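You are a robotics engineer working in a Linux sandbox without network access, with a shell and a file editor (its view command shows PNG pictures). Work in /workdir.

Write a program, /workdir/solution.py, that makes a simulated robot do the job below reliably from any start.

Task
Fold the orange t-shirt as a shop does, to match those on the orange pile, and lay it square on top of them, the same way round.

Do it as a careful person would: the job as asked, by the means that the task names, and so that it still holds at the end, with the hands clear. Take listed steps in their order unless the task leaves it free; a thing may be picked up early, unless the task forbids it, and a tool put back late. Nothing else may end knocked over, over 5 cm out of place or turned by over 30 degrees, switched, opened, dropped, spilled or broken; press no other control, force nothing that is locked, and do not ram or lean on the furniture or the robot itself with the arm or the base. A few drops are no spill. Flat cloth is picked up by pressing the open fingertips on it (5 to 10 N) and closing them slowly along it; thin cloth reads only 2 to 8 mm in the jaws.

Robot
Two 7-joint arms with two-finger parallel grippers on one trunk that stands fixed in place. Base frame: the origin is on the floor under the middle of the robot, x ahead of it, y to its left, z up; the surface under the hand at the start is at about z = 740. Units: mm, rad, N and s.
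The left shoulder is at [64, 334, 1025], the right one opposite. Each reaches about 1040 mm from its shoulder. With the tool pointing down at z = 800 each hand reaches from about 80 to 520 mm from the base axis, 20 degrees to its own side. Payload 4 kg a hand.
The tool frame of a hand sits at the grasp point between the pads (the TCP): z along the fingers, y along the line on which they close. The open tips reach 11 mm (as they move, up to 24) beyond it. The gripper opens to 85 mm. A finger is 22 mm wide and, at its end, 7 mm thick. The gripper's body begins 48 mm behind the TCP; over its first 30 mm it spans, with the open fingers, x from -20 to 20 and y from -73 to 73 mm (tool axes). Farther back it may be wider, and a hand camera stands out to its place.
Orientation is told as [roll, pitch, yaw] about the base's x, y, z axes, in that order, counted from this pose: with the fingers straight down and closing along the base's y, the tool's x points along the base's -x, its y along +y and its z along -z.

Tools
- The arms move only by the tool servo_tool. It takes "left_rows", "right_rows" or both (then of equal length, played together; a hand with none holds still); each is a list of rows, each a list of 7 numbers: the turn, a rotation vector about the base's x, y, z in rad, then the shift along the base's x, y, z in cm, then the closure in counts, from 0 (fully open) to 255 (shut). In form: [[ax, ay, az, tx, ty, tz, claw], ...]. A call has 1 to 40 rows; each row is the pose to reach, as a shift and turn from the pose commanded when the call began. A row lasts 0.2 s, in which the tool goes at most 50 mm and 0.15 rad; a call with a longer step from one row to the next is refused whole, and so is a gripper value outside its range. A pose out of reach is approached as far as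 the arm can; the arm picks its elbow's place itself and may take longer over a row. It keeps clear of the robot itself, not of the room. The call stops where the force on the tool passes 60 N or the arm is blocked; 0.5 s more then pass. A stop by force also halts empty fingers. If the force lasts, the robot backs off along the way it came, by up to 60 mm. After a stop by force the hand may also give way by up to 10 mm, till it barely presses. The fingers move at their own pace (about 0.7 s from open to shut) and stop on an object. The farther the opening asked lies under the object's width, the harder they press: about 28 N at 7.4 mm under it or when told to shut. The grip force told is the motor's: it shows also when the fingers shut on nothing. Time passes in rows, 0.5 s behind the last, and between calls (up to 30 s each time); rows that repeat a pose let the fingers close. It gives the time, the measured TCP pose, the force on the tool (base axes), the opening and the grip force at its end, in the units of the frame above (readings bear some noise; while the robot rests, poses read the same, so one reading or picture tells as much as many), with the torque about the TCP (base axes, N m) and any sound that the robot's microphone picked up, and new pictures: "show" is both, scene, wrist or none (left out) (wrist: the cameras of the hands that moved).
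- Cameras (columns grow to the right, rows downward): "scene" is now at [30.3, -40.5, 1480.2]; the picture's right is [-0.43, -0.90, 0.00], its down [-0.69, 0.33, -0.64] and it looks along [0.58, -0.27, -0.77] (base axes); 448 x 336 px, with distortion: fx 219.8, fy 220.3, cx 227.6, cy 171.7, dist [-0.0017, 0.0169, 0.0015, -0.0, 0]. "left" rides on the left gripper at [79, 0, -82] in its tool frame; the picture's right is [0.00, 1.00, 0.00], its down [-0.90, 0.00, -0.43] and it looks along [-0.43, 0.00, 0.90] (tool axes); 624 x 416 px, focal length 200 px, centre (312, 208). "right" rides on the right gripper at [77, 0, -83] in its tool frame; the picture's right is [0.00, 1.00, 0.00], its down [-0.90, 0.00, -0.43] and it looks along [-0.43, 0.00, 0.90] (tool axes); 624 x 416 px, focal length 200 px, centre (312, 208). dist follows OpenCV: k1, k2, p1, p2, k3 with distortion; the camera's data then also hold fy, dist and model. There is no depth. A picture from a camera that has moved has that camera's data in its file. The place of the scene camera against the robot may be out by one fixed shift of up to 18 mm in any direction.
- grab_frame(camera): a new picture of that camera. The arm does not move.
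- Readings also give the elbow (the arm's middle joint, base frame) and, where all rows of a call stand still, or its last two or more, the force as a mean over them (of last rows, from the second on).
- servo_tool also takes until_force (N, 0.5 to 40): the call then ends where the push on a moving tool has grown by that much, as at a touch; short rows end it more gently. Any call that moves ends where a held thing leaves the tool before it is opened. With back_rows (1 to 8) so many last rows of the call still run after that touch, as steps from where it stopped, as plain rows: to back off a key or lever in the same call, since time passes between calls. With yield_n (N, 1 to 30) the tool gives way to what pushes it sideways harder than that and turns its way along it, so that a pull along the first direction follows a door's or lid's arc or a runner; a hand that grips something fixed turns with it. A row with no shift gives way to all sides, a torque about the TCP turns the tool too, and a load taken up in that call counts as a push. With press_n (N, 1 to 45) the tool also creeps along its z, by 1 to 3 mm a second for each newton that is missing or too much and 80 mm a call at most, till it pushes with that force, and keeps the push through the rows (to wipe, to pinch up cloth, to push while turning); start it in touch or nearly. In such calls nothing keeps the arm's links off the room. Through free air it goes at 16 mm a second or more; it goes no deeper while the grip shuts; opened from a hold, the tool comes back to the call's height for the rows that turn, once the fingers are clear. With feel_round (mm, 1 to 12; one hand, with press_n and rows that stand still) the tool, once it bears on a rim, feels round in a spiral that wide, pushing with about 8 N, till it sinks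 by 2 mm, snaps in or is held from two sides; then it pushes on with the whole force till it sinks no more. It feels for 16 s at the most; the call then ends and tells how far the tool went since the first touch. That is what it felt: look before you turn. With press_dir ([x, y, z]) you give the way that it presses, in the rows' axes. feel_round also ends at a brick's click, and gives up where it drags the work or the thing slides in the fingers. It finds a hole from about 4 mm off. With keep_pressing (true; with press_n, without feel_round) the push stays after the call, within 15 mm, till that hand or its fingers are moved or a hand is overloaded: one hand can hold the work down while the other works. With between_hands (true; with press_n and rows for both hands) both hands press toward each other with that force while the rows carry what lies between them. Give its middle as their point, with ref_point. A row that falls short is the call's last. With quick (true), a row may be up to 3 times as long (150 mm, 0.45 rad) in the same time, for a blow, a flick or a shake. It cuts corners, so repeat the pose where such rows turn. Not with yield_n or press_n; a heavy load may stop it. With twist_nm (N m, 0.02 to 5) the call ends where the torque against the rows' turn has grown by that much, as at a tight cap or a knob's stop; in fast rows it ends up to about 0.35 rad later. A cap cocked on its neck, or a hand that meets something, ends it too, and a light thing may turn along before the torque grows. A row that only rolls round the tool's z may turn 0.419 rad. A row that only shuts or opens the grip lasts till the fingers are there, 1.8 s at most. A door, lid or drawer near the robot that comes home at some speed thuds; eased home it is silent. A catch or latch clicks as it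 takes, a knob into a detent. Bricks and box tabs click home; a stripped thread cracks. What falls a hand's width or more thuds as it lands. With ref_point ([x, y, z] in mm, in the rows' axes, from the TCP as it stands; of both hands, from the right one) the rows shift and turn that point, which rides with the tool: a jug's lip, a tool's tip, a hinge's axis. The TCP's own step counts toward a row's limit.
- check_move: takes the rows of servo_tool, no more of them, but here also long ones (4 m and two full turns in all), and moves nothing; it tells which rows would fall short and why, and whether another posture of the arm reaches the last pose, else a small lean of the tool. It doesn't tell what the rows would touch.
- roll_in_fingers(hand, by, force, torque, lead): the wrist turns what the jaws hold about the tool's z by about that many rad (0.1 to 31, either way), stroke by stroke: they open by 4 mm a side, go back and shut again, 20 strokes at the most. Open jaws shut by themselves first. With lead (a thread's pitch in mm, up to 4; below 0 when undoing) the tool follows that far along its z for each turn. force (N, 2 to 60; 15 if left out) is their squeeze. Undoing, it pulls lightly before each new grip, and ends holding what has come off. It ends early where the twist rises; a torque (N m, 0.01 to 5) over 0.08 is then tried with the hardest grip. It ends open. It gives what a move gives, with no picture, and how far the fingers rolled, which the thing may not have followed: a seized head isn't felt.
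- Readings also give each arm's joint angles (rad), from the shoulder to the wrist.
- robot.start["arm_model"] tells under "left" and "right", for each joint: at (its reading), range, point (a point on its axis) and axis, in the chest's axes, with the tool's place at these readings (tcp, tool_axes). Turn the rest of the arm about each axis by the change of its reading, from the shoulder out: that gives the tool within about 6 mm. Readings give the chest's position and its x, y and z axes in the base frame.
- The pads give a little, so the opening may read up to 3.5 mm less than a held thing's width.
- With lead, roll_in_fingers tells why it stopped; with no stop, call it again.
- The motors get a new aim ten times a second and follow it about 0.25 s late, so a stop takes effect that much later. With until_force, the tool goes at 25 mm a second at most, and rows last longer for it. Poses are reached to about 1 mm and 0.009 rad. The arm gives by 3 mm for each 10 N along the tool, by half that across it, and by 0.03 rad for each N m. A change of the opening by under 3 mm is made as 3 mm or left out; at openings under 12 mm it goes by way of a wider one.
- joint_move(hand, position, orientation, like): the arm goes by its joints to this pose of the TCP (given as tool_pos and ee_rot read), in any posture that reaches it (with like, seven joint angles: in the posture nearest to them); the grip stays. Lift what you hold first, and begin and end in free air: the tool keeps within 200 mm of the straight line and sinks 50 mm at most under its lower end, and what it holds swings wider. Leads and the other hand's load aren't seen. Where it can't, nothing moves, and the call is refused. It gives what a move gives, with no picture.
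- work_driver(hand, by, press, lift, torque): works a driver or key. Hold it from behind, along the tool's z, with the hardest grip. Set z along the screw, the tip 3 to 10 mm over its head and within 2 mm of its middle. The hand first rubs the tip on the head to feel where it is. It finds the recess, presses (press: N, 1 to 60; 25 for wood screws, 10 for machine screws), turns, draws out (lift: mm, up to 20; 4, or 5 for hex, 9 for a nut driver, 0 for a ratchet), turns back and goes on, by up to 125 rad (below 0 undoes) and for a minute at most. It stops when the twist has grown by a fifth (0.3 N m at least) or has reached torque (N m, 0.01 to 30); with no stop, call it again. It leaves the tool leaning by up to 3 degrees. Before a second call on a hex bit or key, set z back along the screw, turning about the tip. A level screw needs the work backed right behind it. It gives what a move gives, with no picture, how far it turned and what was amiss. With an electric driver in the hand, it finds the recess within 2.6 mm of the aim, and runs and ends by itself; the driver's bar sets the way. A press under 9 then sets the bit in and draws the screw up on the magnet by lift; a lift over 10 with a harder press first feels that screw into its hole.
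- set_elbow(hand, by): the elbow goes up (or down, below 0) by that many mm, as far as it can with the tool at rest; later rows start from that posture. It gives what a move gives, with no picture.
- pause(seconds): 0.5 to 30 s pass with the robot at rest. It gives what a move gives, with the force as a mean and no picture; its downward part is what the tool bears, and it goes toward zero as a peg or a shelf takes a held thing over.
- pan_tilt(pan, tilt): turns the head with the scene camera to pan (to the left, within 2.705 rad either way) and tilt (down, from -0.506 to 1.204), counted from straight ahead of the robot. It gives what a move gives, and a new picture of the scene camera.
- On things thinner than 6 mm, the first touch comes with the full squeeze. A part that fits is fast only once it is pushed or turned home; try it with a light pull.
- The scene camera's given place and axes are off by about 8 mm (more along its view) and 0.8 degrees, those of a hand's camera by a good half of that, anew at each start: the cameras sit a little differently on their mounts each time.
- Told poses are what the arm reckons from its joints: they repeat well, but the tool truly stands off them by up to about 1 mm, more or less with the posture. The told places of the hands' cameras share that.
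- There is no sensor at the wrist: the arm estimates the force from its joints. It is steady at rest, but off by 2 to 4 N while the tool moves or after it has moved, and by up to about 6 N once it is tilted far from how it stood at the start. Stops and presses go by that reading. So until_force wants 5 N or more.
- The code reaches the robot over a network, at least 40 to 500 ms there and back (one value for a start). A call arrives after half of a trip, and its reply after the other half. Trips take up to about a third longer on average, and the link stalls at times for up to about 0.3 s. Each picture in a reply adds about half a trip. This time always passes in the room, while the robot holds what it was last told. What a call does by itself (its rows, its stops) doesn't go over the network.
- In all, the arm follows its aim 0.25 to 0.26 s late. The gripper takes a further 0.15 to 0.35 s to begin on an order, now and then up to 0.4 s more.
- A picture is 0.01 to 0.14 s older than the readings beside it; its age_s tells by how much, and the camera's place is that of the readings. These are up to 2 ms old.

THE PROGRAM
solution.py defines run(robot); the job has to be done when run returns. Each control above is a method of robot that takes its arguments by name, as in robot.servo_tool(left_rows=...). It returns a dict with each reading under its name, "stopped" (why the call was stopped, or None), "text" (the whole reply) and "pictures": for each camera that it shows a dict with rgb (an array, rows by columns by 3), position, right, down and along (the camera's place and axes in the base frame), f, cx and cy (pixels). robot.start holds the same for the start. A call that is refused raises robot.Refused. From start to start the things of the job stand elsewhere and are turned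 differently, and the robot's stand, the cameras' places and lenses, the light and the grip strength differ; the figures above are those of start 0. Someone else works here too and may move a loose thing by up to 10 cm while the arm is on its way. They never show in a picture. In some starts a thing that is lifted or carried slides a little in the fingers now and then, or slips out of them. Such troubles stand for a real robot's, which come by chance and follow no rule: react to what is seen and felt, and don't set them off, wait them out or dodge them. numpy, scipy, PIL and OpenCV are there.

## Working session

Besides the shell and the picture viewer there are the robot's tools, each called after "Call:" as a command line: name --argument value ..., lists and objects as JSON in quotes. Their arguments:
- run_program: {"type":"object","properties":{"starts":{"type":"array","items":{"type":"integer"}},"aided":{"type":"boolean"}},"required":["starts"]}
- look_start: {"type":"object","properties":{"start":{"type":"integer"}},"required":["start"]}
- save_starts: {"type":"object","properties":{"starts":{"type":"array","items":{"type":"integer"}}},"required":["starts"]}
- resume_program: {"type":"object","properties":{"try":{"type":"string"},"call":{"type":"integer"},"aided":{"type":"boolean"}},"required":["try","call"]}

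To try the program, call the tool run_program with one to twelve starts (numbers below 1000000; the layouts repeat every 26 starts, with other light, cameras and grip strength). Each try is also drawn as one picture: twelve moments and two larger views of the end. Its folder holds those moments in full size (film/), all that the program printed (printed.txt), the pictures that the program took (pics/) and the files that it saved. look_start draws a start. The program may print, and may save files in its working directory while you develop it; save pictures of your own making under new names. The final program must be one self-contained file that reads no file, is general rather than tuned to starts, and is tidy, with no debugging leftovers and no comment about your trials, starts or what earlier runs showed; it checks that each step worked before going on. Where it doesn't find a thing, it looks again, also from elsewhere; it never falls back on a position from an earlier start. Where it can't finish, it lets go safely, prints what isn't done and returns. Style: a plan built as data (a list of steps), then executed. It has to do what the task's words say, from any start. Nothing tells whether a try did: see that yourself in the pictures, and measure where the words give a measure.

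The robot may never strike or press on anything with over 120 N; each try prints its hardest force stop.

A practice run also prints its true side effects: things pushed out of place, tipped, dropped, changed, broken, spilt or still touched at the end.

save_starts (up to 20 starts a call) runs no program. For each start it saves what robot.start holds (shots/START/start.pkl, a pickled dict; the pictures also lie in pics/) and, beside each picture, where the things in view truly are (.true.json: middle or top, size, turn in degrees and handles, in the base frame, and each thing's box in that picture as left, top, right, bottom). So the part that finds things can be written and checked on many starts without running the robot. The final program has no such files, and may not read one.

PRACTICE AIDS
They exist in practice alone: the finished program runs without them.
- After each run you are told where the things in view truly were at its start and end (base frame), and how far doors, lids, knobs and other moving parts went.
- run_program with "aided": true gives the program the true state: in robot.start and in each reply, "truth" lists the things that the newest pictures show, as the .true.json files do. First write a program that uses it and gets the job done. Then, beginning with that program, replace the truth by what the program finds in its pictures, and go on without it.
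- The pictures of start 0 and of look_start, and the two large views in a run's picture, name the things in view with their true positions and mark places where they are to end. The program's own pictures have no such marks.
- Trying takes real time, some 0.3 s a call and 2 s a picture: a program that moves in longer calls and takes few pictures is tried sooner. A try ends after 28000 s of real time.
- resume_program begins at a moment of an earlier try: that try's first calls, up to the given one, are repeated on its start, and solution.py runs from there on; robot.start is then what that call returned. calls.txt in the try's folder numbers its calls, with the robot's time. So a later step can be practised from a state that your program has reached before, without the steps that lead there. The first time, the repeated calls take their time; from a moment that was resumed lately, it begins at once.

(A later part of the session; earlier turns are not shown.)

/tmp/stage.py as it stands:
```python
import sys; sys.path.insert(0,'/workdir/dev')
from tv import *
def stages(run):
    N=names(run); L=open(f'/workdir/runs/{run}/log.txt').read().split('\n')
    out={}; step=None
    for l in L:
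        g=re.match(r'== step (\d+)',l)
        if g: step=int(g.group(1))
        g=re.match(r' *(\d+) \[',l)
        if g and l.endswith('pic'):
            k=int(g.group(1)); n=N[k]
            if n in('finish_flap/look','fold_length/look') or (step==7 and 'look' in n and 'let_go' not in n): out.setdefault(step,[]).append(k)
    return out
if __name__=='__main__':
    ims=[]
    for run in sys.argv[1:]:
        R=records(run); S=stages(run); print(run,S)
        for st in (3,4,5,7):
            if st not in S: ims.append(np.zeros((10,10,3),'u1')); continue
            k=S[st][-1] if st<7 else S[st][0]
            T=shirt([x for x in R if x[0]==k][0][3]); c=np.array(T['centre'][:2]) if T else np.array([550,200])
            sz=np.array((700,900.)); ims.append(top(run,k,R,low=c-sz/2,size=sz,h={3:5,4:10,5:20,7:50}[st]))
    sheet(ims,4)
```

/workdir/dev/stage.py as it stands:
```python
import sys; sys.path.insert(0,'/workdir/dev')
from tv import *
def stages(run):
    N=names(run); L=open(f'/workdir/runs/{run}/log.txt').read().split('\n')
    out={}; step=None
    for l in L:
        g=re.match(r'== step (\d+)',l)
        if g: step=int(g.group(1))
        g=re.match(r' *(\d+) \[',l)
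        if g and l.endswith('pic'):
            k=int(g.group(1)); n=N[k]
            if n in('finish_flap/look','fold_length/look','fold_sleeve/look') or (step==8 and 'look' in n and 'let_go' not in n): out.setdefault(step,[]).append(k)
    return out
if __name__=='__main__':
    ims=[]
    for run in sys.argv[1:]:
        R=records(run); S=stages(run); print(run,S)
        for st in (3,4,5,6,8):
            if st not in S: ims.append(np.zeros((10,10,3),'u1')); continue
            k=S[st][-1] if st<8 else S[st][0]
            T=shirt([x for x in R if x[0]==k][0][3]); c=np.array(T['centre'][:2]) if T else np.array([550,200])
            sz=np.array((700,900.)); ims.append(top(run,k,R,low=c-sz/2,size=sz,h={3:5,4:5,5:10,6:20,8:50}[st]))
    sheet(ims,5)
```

```bash
cd /workdir; sed -n 1,290p src/f_job.py
```

```text
# ---------------------------------------------------------------- the job

COLLAR_RIGHT = -90.
SHOULDER_EDGE = vec(582, 245)
SIDE_HELD, HEM_HELD = 540., 464.
SIDE_SPAN = (40., 590.)
STRIP_WIDTHS = vec(270, 286)
FOLD_LOSS = 12.
PILE_DISTANCE = 265.
WALL_GAP = 250.
FOLD_DEPTH, PULL_PER_LEAN = 34., .3
AWAY = [(340, 720), (385, 600), (450, 460), (550, 310), (690, 165), (880, 110)]


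@dataclass
class Hold:
    """A way to take the shirt up with both hands, `length` of cloth apart. `collar` is its bearing once laid again."""
    grips: dict
    length: float
    collar: float = None
    merit: float = 0.
    last: bool = False

    @property
    def across(self):
        return self.grips[LEFT].point - self.grips[RIGHT].point

    @property
    def span(self):
        """How far apart the hands have to be for the cloth to be taut but not strained."""
        apart = norm(self.across)
        return apart + 15 + np.clip(self.length - apart, 0, .1 * apart)

    def cost(self):
        turn = abs(wrap(bearing(self.across) - 90))
        return contacts(self.grips)[1] + (turn / 60) ** 2 + 100 * (turn > 125) - self.merit


class Job(Site):
    """The steps of the job and their checks."""

    def __init__(self, robot):
        super().__init__(robot)
        self.shirt = self.outline = self.far_edge = self.packet = self.fold_edge = None
        self.hangs = self.guesses = self.lays = 0

    # ---- finding things

    def spot_pile(self, views):
        """Takes the piece of cloth that is most like a folded shirt for the pile."""
        pieces = [piece for piece in TopView(views, *ROOM, (8., PILE_HEIGHT - 5)).pieces(60000.) if len(piece.edge) > 120]
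        fits = [FOLDED.fit(piece.edge, Frame(piece.centre, 0.), 90, 40) for piece in pieces]
        self.pile, score = max(fits, key=lambda fit: fit[1], default=(None, 0.))
        if score < .38:
            self.pile = None
        return self.pile is not None

    def measure_table(self, views):
        low, high = TopView(views, *ROOM, (0.,)).table_bounds()
        self.low, self.high = low + 15, high - 15
        self.arms.wall = low[1] - WALL_GAP

    def work_middle(self, pile_y):
        """The y round which a shirt that lies across the table has room."""
        return min(max(100., pile_y + HALF_WIDTH + 50 + SHIRT_LENGTH / 2), self.high[1] - 100 - SHIRT_LENGTH / 2)

    def aside(self):
        """The y to which the pile has to go to leave room in front of the robot."""
        y, farthest = self.pile.origin[1], min(200., self.high[1] - 100 - SHIRT_LENGTH / 2) - SHIRT_LENGTH / 2 - 50 - HALF_WIDTH
        return y if y < farthest else max(self.low[1] + HALF_WIDTH - 15, farthest - 70)

    def survey(self):
        robot, arms = self.robot, self.arms
        early = self.keep(robot.start)
        if not self.spot_pile(early):
            early = []
            for hand in HANDS:
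                arms.swing_to(hand, self.lookout(420, SIDE[hand] * 340))
            for pan in (-.8, 0., .8):
                early += self.keep(robot.pan_tilt(pan=pan, tilt=.85))
            self.look(left=450., right=-340.)
            if not self.spot_pile(early + self.views):
                raise Mishap('the pile is not in sight')
        self.measure_table(early)
        self.middle = self.work_middle(self.aside())
        robot.pan_tilt(pan=math.atan2(self.middle - 60, 620), tilt=.85)
        arms.swing_to(LEFT, self.lookout(420, max(self.middle + 280, arms.tip(RIGHT)[1] + 400)))
        arms.swing_to(RIGHT, self.lookout(420, max(self.pile.origin[1] + 30, -800.)))
        self.look(x=420., right=max(self.pile.origin[1] + 30, -800.))
        views = self.views + [view for view in early if view.name != 'scene']
        for _ in range(2):
            calibrate(views, self.fixes, self.low, self.high)
        self.measure_table(views)

    def check_survey(self):
        if not self.find_pile():
            raise Mishap('the pile is not where it was first seen')
        turned = self.pile.moved((0, 0), 180)
        if neckline(self.views, turned, PILE_HEIGHT) > .03 + 2 * neckline(self.views, self.pile, PILE_HEIGHT) > .03:
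            self.pile = turned

    # ---- moving the pile

    def disturb_pile(self):
        """Notes where the pile belongs before it is first moved."""
        self.look_at_pile()
        if not self.find_pile():
            raise Mishap('the pile is not in sight')
        self.home = self.home or self.pile

    def straighten_pile(self):
        if self.home and abs(wrap(self.pile.angle - self.home.angle)) > 8:
            self.carry_pile(Frame(vec(self.home.origin[0], self.pile.origin[1]), self.home.angle))

    def clear_pile(self):
        """Takes the shirt off the pile again, where it has come to lie on it badly."""
        arms, pile = self.arms, self.pile
        self.look_at_pile()
        pieces = TopView(self.views, self.low - 60, self.high + 60, (8., 20.)).pieces(15000.)
        if len(pieces) == 1:
            end = pieces[0].farthest(Y)
            grip = self.grip(pile.place((100, 0)), Y, 60.) if self.on_pile(end.point, 80.) else self.corner_grip(end, 32.)
            arms.move({RIGHT: self.lookout(470, grip.point[1] - 480)}, slack=200.)
            pinch(arms, {LEFT: grip})
            y = min(pile.origin[1] + 680, self.high[1] - 200)
            arms.move({LEFT: [Aim(above(grip.point + 80 * Y, 450)), Aim(above((520, y), 700)), Aim(above((540, y), 100))]}, slack=80.)
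            self.let_go()
        self.pile_height = PILE_HEIGHT

    def make_room(self):
        if self.pile_height > PILE_HEIGHT:
            self.clear_pile()
        if self.pile.origin[1] - self.aside() > 40:
            self.disturb_pile()
            self.straighten_pile()
            self.push_pile(Frame(vec(self.pile.origin[0], self.aside()), self.pile.angle))
        self.middle = self.work_middle(self.pile.origin[1])
        self.look()

    def check_room(self):
        if self.pile.origin[1] - self.aside() > 60:
            raise Mishap('the pile is still in the way')

    # ---- opening the shirt out

    def pair(self, x, height, span):
        """Both hands level, `span` apart across the table."""
        y = min(self.middle + 30 + max(span - 620, 0) / 2, self.high[1] - 115 - span / 2)
        return {hand: Aim(above((x, y + SIDE[hand] * span / 2), height), 0., vec(30, 0)) for hand in HANDS}

    def hang(self, piece, attempt):
        """Hangs the shirt from one corner, trails it along the table and takes its lowest point with the other hand.

        A shirt that is recognised is hung from a sleeve, which takes the twist out of its body.
        Returns the length of cloth between the hands."""
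        arms, choices, corners = self.arms, [], piece.corners(6, 25.) or [piece.farthest(-X)]
        sleeves = [corner for corner in corners if self.shirt and self.shirt.local(corner.point)[0] > 360]
        for corner in sleeves or corners:
            grip = self.corner_grip(corner, 28., skew=66.)
            cost, hand = min((contacts({hand: grip})[1] + 3 * (hand == (LEFT if sleeves else RIGHT)), hand) for hand in HANDS)
            choices.append((cost - corner.turn / 20 - norm(corner.point - piece.centre) / 50, hand, grip))
        choices.sort(key=lambda choice: choice[0])
        choices = [choice for choice in choices if choice[0] < choices[0][0] + 20][:3]
        _, hand, grip = choices[attempt % len(choices)]
        other, way = OTHER[hand], SIDE[hand]
        x = max(480., self.low[0] + 170)
        end = min(max(self.middle + 370, 520.), self.high[1] + 60) if hand == LEFT else self.middle - 330
        if way * (arms.tip(other)[1] - grip.point[1]) > -350:
            arms.move({other: self.lookout(420, grip.point[1] - way * 420)}, slack=200.)
        pinch(arms, {hand: grip})
        start = end - way * 630
        watch = self.lookout(x - 90, start - way * 230)
        arms.move({hand: Aim(above((grip.point + (x, start)) / 2, 450), 0.), other: self.lookout(420, min(way * start - 450, way * arms.tip(other)[1]) * way)},
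                  {hand: Aim(above((x, start), 860), None, vec(40, 0))}, {'rows': 3}, slack=120.)
        self.keep(arms.move({hand: Aim(above((x, start + way * 60), 760), None, vec(30, 0))},
                            {hand: Aim(above((x, end), 200)), other: watch}, {'rows': 1}, show='both', slack=80.))
        self.views = [view for view in self.views if view.name != hand]
        tail = min((piece.farthest(-way * Y) for piece in self.cloth((2., 14.))[1]), key=lambda corner: way * corner.point[1])
        pinch(arms, {other: self.corner_grip(tail, 28., skew=66.)})
        return norm((arms.tip(LEFT) - arms.tip(RIGHT))[:2]) + 85

    def guessed_holds(self, piece):
        """Holds for an outline that is not recognised.

        A broad one is taken by its near corners. A triangle has a hem corner at its sharper end and a sleeve at its apex."""
        if piece.area > .65 * SHIRT.area:
            yield Hold({hand: self.corner_grip(piece.farthest(vec(-1, .8 * SIDE[hand])), 32.) for hand in HANDS}, SIDE_HELD)
        elif piece.area > .33 * SHIRT.area and np.ptp(piece.points[:, 1]) > 600:
            ends = {hand: piece.farthest(vec(.3, SIDE[hand])) for hand in HANDS}
            sharp = min(HANDS, key=lambda h: np.ptp(piece.points[np.abs(piece.points[:, 1] - ends[h].point[1]) < 150, 0]))
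            apex = piece.farthest(-X).point
            shoulder = piece.corner_at(apex + 130 * unit(ends[OTHER[sharp]].point - apex), 4)
            yield Hold({sharp: self.corner_grip(ends[sharp], 32.), OTHER[sharp]: self.corner_grip(shoulder, 28.)},
                       SIDE_HELD, SIDE[sharp] * COLLAR_RIGHT)

    def hem_corner(self, piece, frame, side):
        point = frame.place((0, side * HALF_HEM))
        near = [corner for corner in piece.corners() if norm(corner.point - point) < 75]
        return min(near, key=lambda corner: norm(corner.point - point), default=None)

    def shirt_holds(self, top, piece, frame, face_up):
        """Holds by a side, and by the hem where the collar points to the left and the shirt has to be turned."""
        hems = {side: self.hem_corner(piece, frame, side) for side in (1, -1)}
        hem_hand = LEFT if abs(wrap(COLLAR_RIGHT - frame.angle)) < 118 else RIGHT
        if hem_hand == RIGHT and all(hems.values()):
            for side in (1, -1):
                yield Hold({LEFT: self.corner_grip(hems[side], 32.), RIGHT: self.corner_grip(hems[-side], 32.)}, HEM_HELD, 0., 30.)
        for side, hem in hems.items():
            if hem:
                whole = fullness(top, piece, frame, side)
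                edge = frame.place(SHOULDER_EDGE * (1, side))
                seam = piece.distance(edge) < 35
                shoulder = piece.corner_at(edge, 4) if seam else piece.farthest(vec(1, .8 * side) @ frame.axes)
                flat = whole > .65 and piece.area > .75 * SHIRT.area
                if flat:
                    hem = replace(hem, out=unit(hem.out - frame.axes[0]))
                grips = {hem_hand: self.corner_grip(hem, 32.), OTHER[hem_hand]: self.corner_grip(shoulder, 28.)}
                last = hem_hand == LEFT and face_up == (side < 0) and seam and flat
                far = (frame.axes[1] @ X) * side > .7
                yield Hold(grips, SIDE_HELD, SIDE[hem_hand] * COLLAR_RIGHT, 12 * whole + 2 * last - 3 * far, last)

    def lift(self, height, span):
        """Lifts what both hands hold, brings them level and draws them `span` apart."""
        arms = self.arms
        middle, across = (arms.tip(LEFT) + arms.tip(RIGHT)) / 2, arms.tip(LEFT) - arms.tip(RIGHT)
        goal = sum(aim.tip for aim in self.pair(520, height, span).values()) / 2
        turn, yaws = wrap(90 - bearing(across)), {hand: arms.aim[hand].yaw for hand in HANDS}
        legs = []
        for share, rise in ((.1, .3), (.45, .65), (.8, .9), (1., 1.)):
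            length, drop = norm(across) + share * (span - norm(across)), (1 - rise) * across[2]
            half = np.append(toward(bearing(across) + share * turn) * math.sqrt(length ** 2 - drop ** 2), drop) / 2
            centre = middle + vec(share, share, rise) * (goal - middle)
            legs.append({hand: Aim(centre + SIDE[hand] * half, (1 - share) * yaws[hand], share * vec(50, 0)) for hand in HANDS})
        arms.move(*legs, {'rows': 2}, slack=60.)

    def lay_away(self, span, top):
        """Trails the shirt onto the table, away from the robot; the hands end low at its far edge.

        It is swung back while it hangs clear, and touches down as it moves away, so that no sleeve gets under it."""
        self.lift(top, span)
        shift = max(self.low[0] - 330, 0.)
        far = AWAY[-1][0] + shift
        while far > 700 and max(least_strain(hand, aim.tip) for hand, aim in self.pair(far, 60, span).items()) > .3:
            far -= 10
        shift += max(far - AWAY[-1][0] - shift, -30.)
        legs = [self.pair(x + shift, height, span) for x, height in AWAY[:-1] if height <= top]
        self.keep(self.arms.move(*legs, {'speed': 300, **self.pair(far, AWAY[-1][1], span)}, {'rows': 1}, show='scene', slack=50.))

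    def lay_toward(self, span):
        """Trails the shirt, held by its hem, onto the table toward the robot; returns its frame."""
        self.lift(730, span)
        near = max(self.low[0] + 75, 320.)
        self.arms.move(self.pair(860, 720, span), self.pair(820, 600, span), self.pair(near + 110, 120, span),
                       {'speed': 200, **self.pair(near, 14, span)}, slack=50.)
        return Frame((self.arms.tip(LEFT) + self.arms.tip(RIGHT))[:2] / 2 - 20 * X, 0.)

    def recognise(self, piece):
        """The frame of a shirt as it was laid, leaving out its rolled far edge, and how well the rest fits."""
        edge = piece.edge[piece.edge[:, 0] < np.percentile(piece.points[:, 0], 97) - 60]
        if len(edge) < 100:
            return None, 0.
        fits = [SHIRT.fit(edge, Frame(piece.centre - SHIRT.middle, 0.), 180, 180, True)]
        if self.shirt:
            frame, score = SHIRT.fit(edge, self.shirt, 15, 70, True)
            fits.append((frame, score + .08))
        return max(fits, key=lambda fit: fit[1])

    def choose_hold(self, last):
        """The best two-handed hold for the shirt as it lies now, other than at the `last` places held, if there is one."""
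        self.find_pile()
        top, (piece, *_) = self.cloth()
        holds = []

        def useful(hold):
            return hold.cost() < 30 and any(norm(hold.grips[hand].point - last[hand][:2]) > 130 for hand in HANDS)
        frame, score = self.recognise(piece) if piece.area > .45 * SHIRT.area else (None, 0.)
        self.shirt = frame if score > .33 else None
        if self.shirt:
            face_up = shows_print(self.views, frame.moved((PRINT_U, 0)))
            holds = list(filter(useful, self.shirt_holds(top, piece, frame, face_up)))
        if not holds and self.guesses < 2:
            self.guesses += 1
            holds = list(filter(useful, self.guessed_holds(piece)))
        return min(holds, key=Hold.cost, default=None)

    def open_out(self):
        """Takes the shirt up and lays it out again, until it comes to lie face down with its far edge still in the hands."""
        arms = self.arms
```

```bash
cd /workdir; sed -n 290,550p src/f_job.py
```

```text
        arms = self.arms
        last = {hand: SHOULDER[hand] for hand in HANDS}
        for _ in range(12):
            hold = self.choose_hold(last)
            if not hold or self.lays > (6 if hold.last else 4):
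                self.hangs, self.guesses, self.lays = self.hangs + 1, 0, 0
                length, self.shirt = self.hang(self.cloth((2., 14.))[1][0], 0 if self.shirt else self.hangs - 1), None
                self.lay_away(length, 620)
            else:
                self.lays, self.shirt = self.lays + 1, None
                pinch(arms, hold.grips)
                if hold.collar == 0:
                    self.shirt = self.lay_toward(hold.span)
                    self.look(*release(arms, -X), x=480.)
                    continue
                self.lay_away(hold.span, 730)
                if hold.collar:
                    hand = LEFT if hold.collar == COLLAR_RIGHT else RIGHT
                    self.shirt = Frame(arms.tip(hand)[:2] + vec(-165, 20 * SIDE[hand]), hold.collar)
                if hold.last:
                    return
            arms.move({'speed': 200, **{hand: Aim(above(arms.tip(hand), 30), None, arms.aim[hand].lean) for hand in HANDS}}, slack=50.)
            arms.holding, last = set(), {hand: arms.tip(hand) for hand in HANDS}
            self.look({'rows': 3, **{hand: Aim(gap=34.) for hand in HANDS}},
                      {hand: Aim(arms.tip(hand) + vec(-10, SIDE[hand] * 25, 110)) for hand in HANDS})
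        raise Mishap('the shirt would not lie flat')

    def check_open(self):
        if len(self.arms.holding) < 2:
            raise Mishap('the shirt is no longer in the hands')
        edge = np.vstack([piece.edge for piece in self.cloth()[1]])
        edge = edge[self.shirt.local(edge)[:, 1] < 60]
        frame, score = SHIRT.fit(edge, self.shirt, 10, 60, True) if len(edge) > 100 else (None, 0.)
        if score < .3:
            raise Mishap('the shirt does not lie flat')
        self.shirt = spine(edge, frame, 60)[0]

    # ---- folding

    def finish_flap(self, side, goal):
        """Looks at the fold of a flap that is still in the hands, draws it in to the `goal` line and lets go."""
        arms, frame = self.arms, self.shirt
        inward = -side * frame.axes[1]
        for turn in range(3):
            try:
                excess = side * (border(self.cloth((3., 16.))[1], frame, 1, side, SIDE_SPAN) - goal)
            except Mishap:
                excess = vec(10, 10) * (turn == 0)
            if turn and excess.max() < 5:
                break
            pulls = {hand: np.clip(1.9 * np.interp(frame.local(arms.tip(hand))[0], SIDE_SPAN, excess), -8, 70) for hand in HANDS}
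            self.keep(arms.move({'speed': 100, **{hand: replace(arms.aim[hand], tip=above(arms.tip(hand)[:2] + pull * inward, 20))
                                                  for hand, pull in pulls.items()}}, {'rows': 1}, show='both'))
        self.look(*release(arms, inward), x=frame.origin[0] - 150)

    def fold_far_side(self):
        """Brings the edge that is still in the hands back over the shirt."""
        arms, frame, legs = self.arms, self.shirt, {}
        for hand in HANDS:
            u, v = frame.local(arms.tip(hand))
            end = min(250 - v, v - 10)
            legs[hand] = [Aim(above(frame.place((u, place)), height), None, vec(lean, 0))
                          for place, height, lean in (((v + end) / 2, 75, 30), (end + 10, 48, 35), (end, 28, 40))]
        self.keep(arms.move({'speed': 200, **legs}, {'rows': 1}, show='both'))
        self.finish_flap(1, STRIP_WIDTHS / 2)

    def check_far_side(self):
        top, (piece, *_) = self.cloth((3., 10.))
        frame, score = SHIRT.fit(piece.edge[self.shirt.local(piece.edge)[:, 1] < 100], self.shirt, 10, 60, True)
        self.shirt, length, collar = spine(piece.edge, frame, 110)
        self.far_edge, self.outline = border([piece], self.shirt, 1, 1, SIDE_SPAN), piece
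        if shows_print(self.views, frame.moved((PRINT_U, 0))):
            raise Mishap('the shirt lies face up')
        if score < .4 or collar < .73 or fullness(top, piece, frame, -1) < .8 or abs(length - NECK_U) > 24:
            raise Mishap('the shirt does not lie flat')
        if np.abs(self.far_edge - STRIP_WIDTHS / 2).max() > 25:
            raise Mishap('the far side is not folded in straight')

    def fold_sleeve(self):
        """Lays the near sleeve in on the back, so that the side, folded next, wraps it."""
        arms, frame = self.arms, self.shirt
        pinch(arms, {RIGHT: self.corner_grip(self.outline.farthest(vec(.2, -1) @ frame.axes), 30., skew=88.)})
        u, v = frame.local(arms.tip(RIGHT))
        end = frame.place((u, max(-2 * HALF_HEM - v, v + 110)))
        arms.move({'speed': 180, RIGHT: arc(arms.tip(RIGHT)[:2], end, 35, (25, 20))})
        self.look(*release(arms, frame.axes[1]), x=frame.origin[0] - 200)

    def check_sleeve(self):
        self.outline = piece = self.cloth((3., 10.))[1][0]
        if self.shirt.local(piece.points)[:, 1].min() < -HALF_HEM - 45:
            raise Mishap('the near sleeve is not folded in')
        if np.abs(border([piece], self.shirt, 1, 1, SIDE_SPAN) - self.far_edge).max() > 20:
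            raise Mishap('the shirt has moved')
        if not self.hem_corner(piece, self.shirt, -1):
            raise Mishap('the near corner of the hem is not in sight')

    def strip_x(self):
        """The x along which the narrow shirt is folded and stacked."""
        return max(520., self.low[0] + HALF_WIDTH + 30)

    def fold_near_side(self):
        """Takes the near side at the hem and the shoulder, draws the shirt nearer by it and folds it in."""
        arms, frame, piece = self.arms, self.shirt, self.outline
        hem, shoulder = self.hem_corner(piece, frame, -1), piece.corner_at(frame.place((570, -HALF_HEM)), 6)
        pinch(arms, {LEFT: self.corner_grip(hem, 32.), RIGHT: self.corner_grip(shoulder, 30.)})
        held = {hand: frame.local(arms.tip(hand)) for hand in HANDS}
        outline = Pattern(frame.local(piece.points))
        nearer = Frame(vec(self.strip_x(), frame.origin[1]), COLLAR_RIGHT)
        taut = {LEFT: vec(-8, 0), RIGHT: vec(12, 0)}
        self.keep(arms.move({'speed': 160, **{hand: [Aim(above(at.place(uv + taut[hand]), 45)) for at in (frame, nearer)]
                                              for hand, uv in held.items()}}, {'rows': 1}, show='scene'))
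        edge = np.vstack([part.edge for part in self.cloth((3., 10.))[1]])
        edge = edge[nearer.local(edge)[:, 1] > -60]
        seen, score = outline.fit(edge, nearer, 5, 30) if len(edge) > 60 else (None, 0.)
        self.shirt = frame = seen if score > .5 else nearer
        goal, legs = vec(self.far_edge[0] - STRIP_WIDTHS[0], -STRIP_WIDTHS[1] / 2), {}
        for hand, (u, v) in held.items():
            line = np.interp(u, SIDE_SPAN, goal) - 8
            legs[hand] = arc(arms.tip(hand)[:2], frame.place((u + taut[hand][0] / 2, 2 * line - v)), .8 * (line - v) - 25, (45, 32))
        self.keep(arms.move({'speed': 220, **legs}, {'rows': 1}, show='both'))
        self.finish_flap(-1, goal)

    def straight(self, pieces, frame, span):
        """The frame midway between the shirt's long edges, and its widths at both ends of a span."""
        far, near = (border(pieces, frame, 1, sign, span) for sign in (1, -1))
        a, b = np.column_stack([span, (far + near) / 2])
        return frame.moved(a - a[0] * (b - a) / (b - a)[0], bearing(b - a)), far - near

    def check_strip(self):
        self.outline = piece = self.cloth((3., 14.))[1][0]
        frame, widths = self.straight([piece], self.shirt, SIDE_SPAN)
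        self.shirt = frame = frame.moved((border([piece], frame, 0, -1, (-110, 110)).mean(), 0))
        uv = frame.local(piece.points)
        if (np.abs(widths - STRIP_WIDTHS).max() > 25 or np.abs(uv[:, 1]).max() > widths.max() / 2 + 22
                or abs(uv[:, 0].max() - SHIRT_LENGTH) > 35):
            raise Mishap('the sides are not folded in straight')

    def end_grips(self, frame, spots, outs, onward, **options):
        """Two grips side by side at one end of the shirt, in the hands that reach them and the places `onward` best."""
        choices = []
        for sides in ({LEFT: -1, RIGHT: 1}, {LEFT: 1, RIGHT: -1}):
            grips = {hand: self.grip(frame.place(spots[side]), outs[side] @ frame.axes, **options) for hand, side in sides.items()}
            aims, cost = contacts(grips)
            legs = [{hand: Aim(above(grip.point + shift, height)) for hand, grip in grips.items()} for shift, height in onward]
            start = {hand: complete(hand, self.arms.aim[hand], aim) for hand, (aim, _) in aims.items()}
            choices.append((cost + 20 * route(start, legs)[2], grips))
        return min(choices, key=lambda choice: choice[0])[1]

    def fold_length(self):
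        """Takes both shoulders, draws the strip along by them and lays them over on the hem."""
        arms, frame = self.arms, self.shirt
        length = frame.local(self.outline.points)[:, 0].max()
        hem_y = max(np.clip(self.low[1] + 850, min(290., self.high[1] - 110), 400.), self.pile.origin[1] + PILE_DISTANCE + 300)
        draw, u = max(frame.origin[1] - hem_y, 0.), length - 62
        end = length - FOLD_LOSS - 4 * HALF_LENGTH + 62 + 8
        ahead = frame.axes[0]
        grips = self.end_grips(frame, {side: (u, side * 108) for side in (1, -1)}, {side: vec(1, .5 * side) for side in (1, -1)},
                               [((draw - 40) * ahead, 120), ((draw + end - u) * ahead, 30)], gap=56.)
        pinch(arms, grips)
        held = {hand: frame.local(arms.tip(hand))[1] * 1.05 for hand in HANDS}
        frame = frame.moved((draw, 0))
        self.keep(arms.move({'speed': 160, **{hand: Aim(above(frame.place((u - 35, v)), 120)) for hand, v in held.items()}},
                            {'rows': 1}, show='scene'))
        try:
            pieces = self.cloth((3., 14.))[1]
            frame = frame.moved((np.clip(border(pieces, frame, 0, -1, (-110, 110)).mean(), -40, 40), 0))
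            seen = self.straight(pieces, frame, (30., 330.))[0]
            if draw > 60 and norm(seen.origin - frame.origin) < 35 and abs(seen.angle - frame.angle) < 6:
                frame = seen
        except Mishap:
            pass
        arms.move({'speed': 220, **{hand: arc(arms.tip(hand)[:2], frame.place((end, v)), .8 * (u - end) / 2 - 70, (120, 26), 10)
                                    for hand, v in held.items()}})
        self.packet = frame.moved((end - 62 + HALF_LENGTH, 0), 180)
        self.look(*release(arms, -ahead), x=400., left=self.packet.origin[1] + 200, right=self.packet.origin[1] - 200)

    def check_packet(self):
        """The collar may still be tucked under and make it short; being drawn along brings that out."""
        piece = self.cloth((4., 28.))[1][0]
        frame, widths = self.straight([piece], Frame(piece.centre, self.packet.angle), (-140, 110))
        fold = border([piece], frame, 0, -1, (-115, 115))
        self.packet, self.fold_edge = frame.moved((fold.mean() + HALF_LENGTH, 0)), fold - fold.mean() - HALF_LENGTH
        if np.abs(widths - 2 * HALF_WIDTH).max() > 30 or not -55 < self.packet.local(piece.points)[:, 0].max() - HALF_LENGTH < 25:
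            raise Mishap('the folded shirt is not the size of those on the pile')
        if not shows_print(self.views, self.packet.moved((-25, 0)), 28.):
            raise Mishap('the front of the folded shirt is not up')

    # ---- stacking

    def berth(self):
        """Where the pile stands in line with the folded shirt, ready for it."""
        return self.packet.moved((-HALF_LENGTH - PILE_DISTANCE, 0))

    def turn_pile(self):
        self.disturb_pile()
        goal = self.berth()
        if abs(wrap(self.pile.angle - goal.angle)) > 45 and goal.origin[1] - self.pile.origin[1] > 50:
            self.push_pile(Frame(vec(self.pile.origin[0], goal.origin[1]), self.pile.angle))
        self.carry_pile(goal)

    def check_berth(self):
        self.check_packet()
        if abs(self.packet.local(self.pile.origin)[1]) > 18 or abs(wrap(self.pile.angle - self.packet.angle)) > 5:
            raise Mishap('the pile is not in line with the folded shirt')

    def stack(self):
        """Draws the folded shirt up onto the pile by its fold. A hand that leans takes up cloth, so it stops short."""
        arms, packet, pile = self.arms, self.packet, self.pile
        spots = {side: (edge + FOLD_DEPTH, side * 115) for side, edge in zip((-1, 1), self.fold_edge)}
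        pinch(arms, self.end_grips(packet, spots, {side: vec(-1, 0) for side in spots},
                                   [(pile.origin - packet.origin, PILE_HEIGHT + 10)], gap=FOLD_DEPTH + 24, skew=0.))
        legs, ends = {}, {}
        for hand in HANDS:
            u, v = packet.local(arms.tip(hand))
            ends[hand] = end = vec(u - spots[np.sign(v)][0] + FOLD_DEPTH - 15 - HALF_LENGTH, v)
            legs[hand] = [Aim(above(packet.place((u - 45, v)), 90))] + [
                Aim(above(pile.place(end + (ahead, 0)), height)) for ahead, height in ((320, 125), (130, 125), (55, 85))]
        self.pile_height = 1.5 * PILE_HEIGHT
        arms.move({'speed': 150, **legs})
        leans = {hand: arms.aim[hand].lean for hand in HANDS}
        arms.move({'speed': 100, **{hand: Aim(above(pile.place(ends[hand] - (PULL_PER_LEAN * lean @ pile.axes[0], 0)), PILE_HEIGHT + 12),
                                              None, lean) for hand, lean in leans.items()}})
        self.look_at_pile(*release(arms, -pile.axes[0]))

    def neck_on_pile(self):
        """Looks closely at the collar of the shirt on the pile; returns where its neck lies in the pile's frame."""
        spot = self.pile.place((90, 0)) - 45 * X
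        views = self.keep(self.arms.move({RIGHT: Aim(above(spot, 190), 0., vec(25, 0), gap=OPEN)}, {'rows': 2}, show='wrist', slack=60.))
        return find_collar(views[0], self.pile, PILE_HEIGHT + 9)[0]

    def check_stack(self):
        overhead = [view for view in self.views if view.name == RIGHT]
        pieces = TopView(overhead, self.pile.origin - 450, self.pile.origin + 450, (PILE_HEIGHT + 12,)).pieces()
        if not pieces or (np.abs(self.pile.local(pieces[0].points)) - (HALF_LENGTH, HALF_WIDTH)).max() > 23:
            raise Mishap('the shirt does not lie square on the pile')
        if any(piece.area > 15000 for piece in pieces[1:]):
            raise Mishap('the shirt is not on the pile')
        if np.abs(self.neck_on_pile() - (168, 0)).max() > 25:
            raise Mishap('the collar is not over that of the pile')

    def put_pile_back(self):
        self.look_at_pile()
        self.find_pile()
        self.straighten_pile()
        if abs(self.pile.origin[1] - self.home.origin[1]) > 15:
            self.push_pile(self.home)
        if self.pile_is_off():
            self.carry_pile(self.home)

    def pile_is_off(self):
        return norm(self.pile.origin - self.home.origin) > 30 or abs(wrap(self.pile.angle - self.home.angle)) > 10

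    def check_home(self):
        if self.pile_is_off():
            raise Mishap('the pile is not back in its place')
```

```bash
cd /workdir; cat dev/dbg.py dev/mock.py dev/go.sh dev/mk.sh dev/opt2.py dev/ed.py
```

```text
# ---- development logging
import pickle as _pk, sys as _sys, time as _time, os as _os
_T0 = _time.time()
_print, _LOG = print, []


def print(*a, **k):
    if _LOG: _print(*a, file=_LOG[0], flush=True)
    if not _LOG or str(a[0]).startswith(('setback', 'done', 'not done')): _print(str(a[0])[:70], *a[1:])


_RESUME = None
_STOP = None
_UNTIL = None


def _where():
    f, names = _sys._getframe(2), []
    while f:
        names.append(f.f_code.co_name)
        f = f.f_back
    skip = ('play', 'move', 'succeeds', 'execute', 'run', '<module>', 'call', '_logged', '_run', 'inner', 'keep')
    return '/'.join([n for n in names if n not in skip][:2][::-1])


class _Log:
    def __init__(self, robot, first=0):
        self._robot, self.Refused, self.start, self.count = robot, robot.Refused, robot.start, first
        self._file = open('replies.pkl', 'wb') if not hasattr(type(robot), 'offline') else None
        if self._file: _LOG.append(open('log.txt', 'w'))
        self._save('start', {}, robot.start, True)

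    def _save(self, name, kw, r, rgb=False):
        if self._file:
            r = dict(r)
            r['pictures'] = {c: {k: (cv2.imencode('.png', v)[1] if k == 'rgb' else v) for k, v in p.items()} for c, p in (r.get('pictures') or {}).items()}
            _pk.dump((self.count, name, kw, r), self._file); self._file.flush()

    def __getattr__(self, name):
        def call(**kw):
            if _UNTIL and self._file and _time.time() > (_UNTIL[0] if abs(_time.time() - _UNTIL[0]) < 30000 else _T0 + _UNTIL[1]): raise _Done
            self.count += 1
            try:
                r = getattr(self._robot, name)(**kw)
            except self.Refused as e:
                print('  REFUSED', self.count, name, _where(), e)
                self._save(name, kw, {'refused': str(e)})
                raise
            self._save(name, kw, r)
            hands = [h for h in HANDS if h + '_rows' in kw or kw.get('hand') == h]
            print('%3d [%4.0f|%5.1f] %-26s' % (self.count, _time.time() - _T0, r['time'], _where()[-26:]), name[:9] if name != 'servo_tool' else '',
                  *['%s%s F%.0f g%.1f' % (h[0], np.round(r[h + '_tool_pos']).astype(int).tolist(), norm(r[h + '_force']), r[h + '_finger_gap']) for h in hands],
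                  ('STOP ' + str(r['stopped'])[:90]) if r['stopped'] else '', 'pic' if r.get('pictures') else '')
            for line in r['text'].split('\n'):
                if 'out of reach' in line: print('      SHORT', line[:200])
            for t in r.get('truth') or []:
                if 'neck' in t and r.get('pictures') and not t.get('name', '').startswith('folded'):
                    print('      T', np.array(t['own_corners']).astype(int).tolist(), 'neck', np.array(t['neck']).astype(int).tolist(), 'open', t['lies_open'], 'top', t['top_z'])
            return r
        return call


def _fmt(v):
    if isinstance(v, Frame): return 'Fr(%.0f,%.0f,%.1f)' % (*v.origin, v.angle)
    if isinstance(v, (float, np.floating)): return '%.3g' % v
    if isinstance(v, np.ndarray): return str(np.round(v).astype(int).tolist())
    if isinstance(v, Hold): return 'Hold(collar %s merit %.0f last=%s span %.0f %s)' % (v.collar, v.merit, bool(v.last), v.span, [h[0] + _fmt(g.point) for h, g in v.grips.items()])
    if isinstance(v, Piece): return 'Piece(%.2f %s)' % (v.area / SHIRT.area, _fmt(v.centre))
    if isinstance(v, (tuple, list)): return '(' + ' '.join(map(_fmt, v)) + ')'
    return str(v)


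def _trace(owner, name):
    f = getattr(owner, name) if owner else globals()[name]
    def inner(*a, **k):
        r = f(*a, **k)
        print('      .', name, _fmt(r), _fmt(a[0].pile) if name == 'find_pile' else '')
        return r
    setattr(owner, name, inner) if owner else globals().__setitem__(name, inner)


for _o, _n in ((Pattern, 'fit'), (None, 'shows_print'), (None, 'spine'), (None, 'fullness'), (None, 'neckline'), (Job, 'choose_hold'), (Job, 'hang'), (Site, 'find_pile'), (Job, 'straight'), (None, 'border')):
    _trace(_o, _n)


def _state(job):
    d = {k: v for k, v in job.__dict__.items() if k not in ('robot', 'arms', 'views')}
    def plain(v):
        if isinstance(v, (Frame, Aim, Piece)): return ('@', type(v).__name__, plain(v.__dict__))
        if isinstance(v, dict): return {k: plain(x) for k, x in v.items()}
        return v
    return plain({'job': d, 'aim': job.arms.aim, 'holding': job.arms.holding})


def _restore(job, state):
    def rich(v):
        if isinstance(v, tuple) and len(v) == 3 and isinstance(v[0], str) and v[0] == '@':
            o = object.__new__(globals()[v[1]]); o.__dict__.update(rich(v[2])); return o
        if isinstance(v, dict): return {k: rich(x) for k, x in v.items()}
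        return v
    s = rich(state); job.__dict__.update(s['job']); job.arms.aim = s['aim']; job.arms.holding = s['holding']


class _Done(BaseException): pass


def _wrap_step(i, step):
    do = step.do
    def inner(job):
        print('== step', i, step.goal, 'after call', job.robot.count)
        if _STOP is not None and i >= _STOP: raise _Done
        if job.robot._file: _pk.dump((i, _state(job)), open('state_%d.pkl' % job.robot.count, 'wb'))
        do(job)
    step.do = inner


for _i, _s in enumerate(PLAN): _wrap_step(_i, _s)
_execute = execute


def execute(job, index=0):
    if _RESUME:
        import base64, zlib
        index, state = _pk.loads(zlib.decompress(base64.b64decode(_RESUME[1])))
        _restore(job, state)
        if job.robot.start.get('pictures'): job.keep(job.robot.start)
    return _execute(job, index)


_run = run


def run(robot):
    try:
        _run(_Log(robot, _RESUME[0] if _RESUME else 0))
    except _Done:
        pass
"""Kinematic mock with a scripted shirt: catches code errors and reach trouble."""
import sys,pickle,json,glob,time,numpy as np,importlib.util,cv2,os
from scipy.spatial.transform import Rotation as Rot
from scipy.spatial.distance import cdist
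sys.path.insert(0,'/workdir/dev')
from kin import Arm
RD=np.diag([-1.,1,-1])
PILES=[(466,-762),(466,-662),(516,-763),(616,-613),(417,88),(516,-663),(566,-63),(466,-462),(416,-112),(466,-462),(466,-662),(466,-62),(566,-712),(516,-513),(416,-762),(516,-813),(466,-462),(516,-13),(416,-762),(466,-362),(416,-912),(516,-412),(416,-812),(466,-712),(416,-712),(566,-763)]
rng=np.random.default_rng(0); TEX=cv2.GaussianBlur(rng.normal(size=(420,820)).astype('f4'),(0,0),3); TEX=1+.08*TEX/TEX.std()
class Refused(Exception): pass
def stack():
    f=sys._getframe(); N=[];job=None
    while f:
        N.append(f.f_code.co_name)
        if type(f.f_locals.get('self')).__name__=='Job': job=f.f_locals['self']
        f=f.f_back
    return N,job
class Mock:
    Refused=Refused
    def __init__(s,n,m,script):
        s.m=m; s.n=n; s.start=pickle.load(open(f'/workdir/shots/{n}/start.pkl','rb')); s.script=list(script)
        T=[t for f in glob.glob(f'/workdir/shots/{n}/pics/*.true.json') for t in json.load(open(f))['things'] if 'neck' in t][0]
        s.arm={h:Arm(h) for h in('left','right')}; s.q={h:np.array(s.start[h+'_joint angles']) for h in s.arm}; s.t=0; s.gap={h:85. for h in s.arm}
        p=np.array(PILES[n%26],float); s.lo=p-(236,338); s.pile=m.Frame(p,0.); s.head=s.start['head pan, tilt']; s.stacked=False
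        H,N=np.array(T['own_corners'][0][:2]),np.array(T['neck'][:2]); s.fr=m.Frame(H,m.bearing(N-H)); s.poly=np.array([(0,0),(45,-25),(70,-110),(170,-120),(230,-50),(285,-35),(285,35),(230,50),(170,115),(70,100),(45,25)],float); s.h=40; s.ink=None
        s.start=s.reply(m.CAMERAS); s.issues={}
    def note(s,kind,val,info=''):
        N,_=stack(); where='/'.join([x for x in N if x not in('stack','note','servo_tool','play','move','succeeds','execute','run','<module>','one','_play','joint_move','wrapped')][::-1])
        k=(where,kind)
        if k not in s.issues or val>s.issues[k][0]: s.issues[k]=(val,info)
    def tip(s,h):
        p,R,_,_=s.arm[h].fk(s.q[h]); return p+24*R[:,2]
    def update(s):
        m=s.m; N,job=stack(); S=m.SHIRT.polygon; clip=lambda lo,hi: np.column_stack([S[:,0],np.clip(S[:,1],lo,hi)])
        strip=np.array([(0,143),(628,143),(650,90),(668,75),(649,40),(649,-40),(668,-75),(650,-90),(628,-143),(0,-143)],float)
        if 'hang' in N:
            h=list(job.arms.holding)[0]; s.fr=m.Frame(s.tip(h)[:2],-90*m.SIDE[h]); s.poly=np.array([(0,30),(200,80),(500,70),(560,0),(500,-70),(200,-80),(0,-30)],float); s.h=10
        elif 'lay_away' in N:
            k=s.script.pop(0) if s.script else 'down'; L=s.tip('left')[:2]; s.h=3; s.ink=None
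            if k=='tri': s.fr=m.Frame(L,-90); s.poly=np.array([(0,0),(760,0),(300,-430),(220,-430)],float)
            elif k=='left': s.fr=m.Frame(s.tip('right')[:2]+(-180,-20),90); s.poly=clip(-200,999); s.ink=462
            else: s.fr=m.Frame(L+(-180,20),-90); s.poly=clip(-999,215); s.ink=462 if k=='up' else None
        elif 'open_out' in N and 'look' in N and s.toward:
            s.fr=m.Frame(s.toward_at,0); s.poly=S*(min(1,(900-s.toward_at[0])/668),1); s.ink=462*min(1,(900-s.toward_at[0])/668); s.toward=False
        elif 'fold_far_side' in N: s.poly=clip(-999,143)
        elif 'fold_sleeve' in N: s.poly=clip(-255,143)
        elif 'fold_near_side' in N:
            if 'look' in N or s.tip('left')[0]>job.strip_x()-170: s.poly=strip*(1,.96); s.h=12
            else: s.fr=m.Frame(np.array([job.strip_x(),s.fr.origin[1]]),-90)
        elif 'fold_length' in N:
            if 'look' in N: s.fr=job.packet; s.poly=m.FOLDED.polygon; s.ink=-25; s.h=20
            else: s.fr=m.Frame(np.array([s.fr.origin[0],s.tip('left')[1]+571]),-90)
        elif 'slide_pile' in N: s.pile=job.pile
        elif 'stack' in N[1:] and 'look' in N and 'slide_pile' not in N and N.count('stack')>1: s.stacked=True
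    toward=False
    def render(s,c):
        m=s.m
        if c=='scene':
            R=Rot.from_euler('ZY',s.head).as_matrix(); pos=np.array([0,0,1500.])+R@(45,0,5); ax=np.array([-R[:,1],-R[:,2],R[:,0]]); W,H,f=448,336,220.
        else:
            p,R,_,_=s.arm[c].fk(s.q[c]); pos=p+R@(79,0,-82); ax=np.array([R@(0,1,0),R@(-.9026,0,-.4305),R@(-.4305,0,.9026)]); W,H,f=624,416,200.
        u,v=np.meshgrid(np.arange(W)-W/2,np.arange(H)-H/2); d=np.stack([u/f,v/f,1+0*u],-1).astype('f4')@ax.astype('f4'); dz=np.minimum(d[...,2],-1e-3)
        def hit(h): return pos[:2]+d[...,:2]*((740+h-pos[2])/dz)[...,None]
        P=hit(0)-s.lo; on=(P>0).all(-1)&(P<(800,1600)).all(-1)
        im=np.where(on[...,None],cv2.remap(TEX,(P[...,1]/2).astype('f4'),(P[...,0]/2).astype('f4'),1)[...,None]*(100,125,105),170.)
        things=[(s.pile,m.FOLDED.polygon,59 if s.stacked else 39,-25)]+([] if s.stacked else [(s.fr,s.poly,s.h,s.ink)])
        for fr,poly,h,ink in things:
            mask=np.zeros((1000,1000),'u1'); cv2.fillPoly(mask,[np.round((poly+(400,1000))/2)[:,::-1].astype('i4')],1)
            for z in np.linspace(0,h,2+int(h/15)):
                uv=fr.local(hit(z)); ins=cv2.remap(mask,((uv[...,1]+1000)/2).astype('f4'),((uv[...,0]+400)/2).astype('f4'),0)>0; im[ins]=(215,105,35)
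            if ink is not None: im[(abs(uv[...,0]-ink)<11)&(abs(uv[...,1])<95)&(uv[...,1]%16<6)]=(140,70,30)
            if len(poly)==len(m.FOLDED.polygon) and ink==-25: im[(abs(uv[...,0]-100)<7)&(abs(uv[...,1])<55)]=(170,85,30)
        return dict(rgb=im.astype('u1'),position=pos,right=ax[0],down=ax[1],along=ax[2],f=f,cx=W/2,cy=H/2)
    def reply(s,cams=(),stopped=None,text=''):
        d=dict(time=s.t,text=text,stopped=stopped)
        for h in s.arm:
            p,R,P,_=s.arm[h].fk(s.q[h]); d[h+'_tool_pos']=p.tolist(); d[h+'_ee_rot']=Rot.from_matrix(R@RD).as_euler('xyz').tolist(); d[h+'_joint angles']=s.q[h].round(3).tolist(); d[h+'_finger_gap']=s.gap[h]; d[h+'_elbow']=P[3].tolist(); d[h+'_force']=[0,0,0]
        if cams and s.t: s.update()
        d['pictures']={c:s.render(c) for c in cams}
        return d
    def skel(s,h):
        p,R,P,A=s.arm[h].fk(s.q[h]); pts=[P[1],P[3],P[5],p-40*R[:,2]]; return np.vstack([np.linspace(a,b,10) for a,b in zip(pts,pts[1:])])
    calls=0
    def servo_tool(s,quick=False,show=None,until_force=None,**k):
        s.calls+=1
        hands=[h for h in s.arm if k.get(h+'_rows')]; n=len(k[hands[0]+'_rows']); assert 0<n<=40; N,job=stack(); stopped=None; text=''
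        P0={h:s.arm[h].fk(s.q[h])[:2] for h in hands}; prev={h:np.zeros(7) for h in hands}; f=3 if quick else 1
        for i in range(n):
            for h in hands:
                r=np.array(k[h+'_rows'][i],float); p0,R0=P0[h]
                assert np.linalg.norm(r[3:6]-prev[h][3:6])<=5*f and (Rot.from_rotvec(r[:3])*Rot.from_rotvec(prev[h][:3]).inv()).magnitude()<=.15*f,(i,r,prev)
                step=np.linalg.norm(r[3:6]-prev[h][3:6])*10; prev[h]=r; q,e=s.arm[h].ik(p0+10*r[3:6],Rot.from_rotvec(r[:3]).as_matrix()@R0,s.q[h],12)
                s.q[h]=q; s.gap[h]=max(4,85*(1-r[6]/255))
                if e>8: s.note('short '+h,round(e),f'{(p0+10*r[3:6]).round()} {q.round(2)}'); text+=f'{h} hand out of reach, approached: row {i+1} (..)\n'
            s.t+=max(.2,step/25) if until_force else .2
            dm=cdist(s.skel('left'),s.skel('right')).min()
            wall=min(s.arm['right'].fk(s.q['right'])[2][k][1] for k in (3,5))-(s.lo[1]-250)
            if wall<150: s.note('wall',round(150-wall),f"{s.tip('right').round()}")
            if dm<150: s.note('near',round(150-dm),f"{s.tip('left').round()} {s.tip('right').round()}")
            if text: break
            if until_force and 'stretch' in N and np.linalg.norm(s.tip('left')-s.tip('right'))>(760 if s.script and s.script[0]=='tri' else 470 if job.last_kind=='hem' else 575): stopped='force'; break
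        if 'lay_toward' in N and 'lift' not in N: s.toward=True; s.toward_at=(s.tip('left')+s.tip('right'))[:2]/2-(20,0)
        s.t+=.85
        return s.reply({None:(),'scene':('scene',),'both':s.m.CAMERAS,'wrist':hands}[show],stopped,text)
    def joint_move(s,hand,position,orientation,like):
        s.q[hand],e=s.arm[hand].ik(np.array(position),Rot.from_euler('xyz',orientation).as_matrix()@RD,like,100)
        if e>3: s.note('joint_move short',round(e))
        s.t+=7; return s.reply()
    def set_elbow(s,hand,by):
        p,R,_,_=s.arm[hand].fk(s.q[hand]); s.q[hand]=s.arm[hand].ik(p,R,s.m.posture(hand,p+24*R[:,2],R)[0])[0]; s.t+=3; s.elbows+=1; return s.reply()
    elbows=0
    def pan_tilt(s,pan,tilt): s.head=[pan,tilt]; s.t+=1; return s.reply(('scene',))
    def grab_frame(s,camera): s.t+=.5; return s.reply((camera,))
def one(arg):
    sp=importlib.util.spec_from_file_location('sol',os.environ.get('SOL','/tmp/sol.py')); m=importlib.util.module_from_spec(sp); sys.modules['sol']=m; sp.loader.exec_module(m)
    n,_,sc=arg.partition(':'); k=Mock(int(n),m,(sc or 'tri,up,down').split(',')); m.MOST_MISHAPS=1; t0=time.process_time()
    ch=m.Job.choose_hold; m.Job.last_kind=None; kinds=[]
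    def wrapped(j,*a):
        r=ch(j,*a); kinds.append(r and '%s %.0f'%(r.collar,r.cost())); return r
    m.Job.choose_hold=wrapped
    print('== layout',n,PILES[int(n)%26]); m.run(k)
    print('   sim %.0f s, cpu %.0f s, elbows %d calls %d'%(k.t,time.process_time()-t0,k.elbows,k.calls),kinds)
    for (w,kind),(v,info) in k.issues.items(): print('   MOCK',w,kind,v,info)
if __name__=='__main__':
    for a in sys.argv[1:]: one(a)
#!/bin/bash
# go.sh limit_seconds [python lines...]: builds a logging solution.py
cd /workdir; L=$1; shift
{ echo "_UNTIL = ($(( $(date +%s) + L )), $L)"; for a in "$@"; do echo "$a"; done; } > /tmp/opts.py
dev/mk.sh dev/dbg.py /tmp/opts.py; python -c "import ast;ast.parse(open('solution.py').read())"; date
#!/bin/bash
# mk.sh [extra files]: builds solution.py
cd /workdir; cat src/a_head.py src/b_arms.py src/c_moves.py src/c_sight.py src/d_shapes.py src/e_site.py src/f_job.py src/g_plan.py "$@" > ${OUT:-solution.py}
MOST_MISHAPS = 6
def edit(p,pairs):
    p='/workdir/src/'+p+'.py'; s=open(p).read()
    for a,b in pairs:
        if isinstance(a,tuple):
            i=s.index(a[0]); j=s.index(a[1],i) if a[1] else len(s); s=s[:i]+b+s[j:]
        else:
            assert a in s,(p,a); s=s.replace(a,b)
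    open(p,'w').write(s)
```

```bash
cd /workdir; cat dev/onpile.py; cat dev/final.py; cat dev/stk.py; python dev/onpile.py 028_start43 028_start46 028_start2 028_start5 028_start11 028_start15 028_start25 028_start9
```

```text
"""onpile.py runs: rectified right-wrist views of the stacked shirt in the pile's true frame."""
import sys; sys.path.insert(0,'/workdir/dev')
from final import *
from stage import stages
def after_stack(run):
    out=[]; on=False
    for l in open(f'/workdir/runs/{run}/log.txt').read().split('\n'):
        if l.startswith('== step'): on=l.startswith('== step 8')
        g=re.match(r' *(\d+) \[',l)
        if on and g and l.endswith('pic'): out.append(int(g.group(1))); on=False
    return out
def pic(run,k,R=None,cam='right',h=55.,step=1.):
    R=R or records(run); r=[x for x in R if x[0]==k][0][3]; T=shirt(r); P=sorted([t for t in r['truth'] if t['name'].startswith('folded')],key=lambda t:t['centre'][2])
    f=m.Frame(np.array(P[-1]['centre'][:2]),P[-1]['yaw']+90); V=[v for v in views(run,r) if v.name==cam][0]
    uv=m.level_grid((-230,-190),(230,190),h,step); grid=np.dstack([f.place(uv[...,:2]),uv[...,2]])
    c,rr,_=V.lookup(grid); im=cv2.remap(V.rgb,c,rr,cv2.INTER_CUBIC)
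    g=np.log(np.maximum(im[...,0],1)+5); hp=g-cv2.GaussianBlur(g,(0,0),25); im=np.clip(im*np.exp(1.5*hp)[...,None],0,255).astype('u1')[...,::-1].copy()
    px=lambda p:tuple(int(x) for x in ((np.array(p)+(230,190))/step)[::-1])
    cv2.polylines(im,[np.array([px(p) for p in m.FOLDED.polygon])],True,(255,255,255),1)
    if T:
        cv2.circle(im,px(f.local(T['neck'])),4,(255,0,255),1)
        for p in T['corners']: cv2.circle(im,px(f.local(p)),4,(255,255,0),1)
    return label(np.ascontiguousarray(im[::-1,::-1]),f'{run} #{k}')
if __name__=='__main__':
    ims=[]
    for a in sys.argv[1:]:
        run,_,ks=a.partition(':'); R=records(run)
        ims+=[pic(run,k,R) for k in ([int(x) for x in ks.split(',')] if ks else after_stack(run))]
    sheet(ims,5)
"""final.py runs: the shirt's true rectangle in the frame of the pile's top shirt, at the last picture."""
import sys; sys.path.insert(0,'/workdir/dev')
from tv import *
def rel(r):
    T=shirt(r); P=sorted([t for t in r['truth'] if t['name'].startswith('folded')],key=lambda t:t['centre'][2])
    if not T or not P: return 'unseen'
    f=m.Frame(np.array(P[-1]['centre'][:2]),P[-1]['yaw']+90); c=f.local(np.array(T['corners']))
    s=np.linalg.norm(c-np.roll(c,1,0),axis=1); e=c[0]-c[1]
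    return 'u %4.0f %4.0f v %4.0f %4.0f size %3.0fx%3.0f turn %5.1f neck %s z%.0f top %.0f | tips %s hem %s'%(np.sort(c[:,0])[:2].mean()+186,np.sort(c[:,0])[2:].mean()-186,np.sort(c[:,1])[:2].mean()+143,np.sort(c[:,1])[2:].mean()-143,
        s.max(),s.min(),m.wrap(m.bearing(e),90),f.local(T['neck']).astype(int).tolist(),T['neck'][2],T['top_z'],f.local(np.array(T['own_corners'][2:])).astype(int).tolist(),f.local(np.array(T['own_corners'][:2])).astype(int).tolist())
if __name__=='__main__':
    for run in sys.argv[1:]:
        R=[x for x in records(run) if x[3].get('truth') and x[3].get('pictures')]
        print('%-12s'%run,rel(R[-1][3]))
"""stk.py runs: truth at the look after each stack."""
import sys; sys.path.insert(0,'/workdir/dev')
from final import *
from stage import stages
for run in sys.argv[1:]:
    R=records(run); N=names(run); L=open(f'/workdir/runs/{run}/log.txt').read().split('\n'); on=False
    for l in L:
        if l.startswith('== step'): on=l.startswith('== step 8')
        g=re.match(r' *(\d+) \[',l)
        if on and g and l.endswith('pic'):
            k=int(g.group(1)); print('%-12s'%run,k,rel([x for x in R if x[0]==k][0][3])); on=False
```

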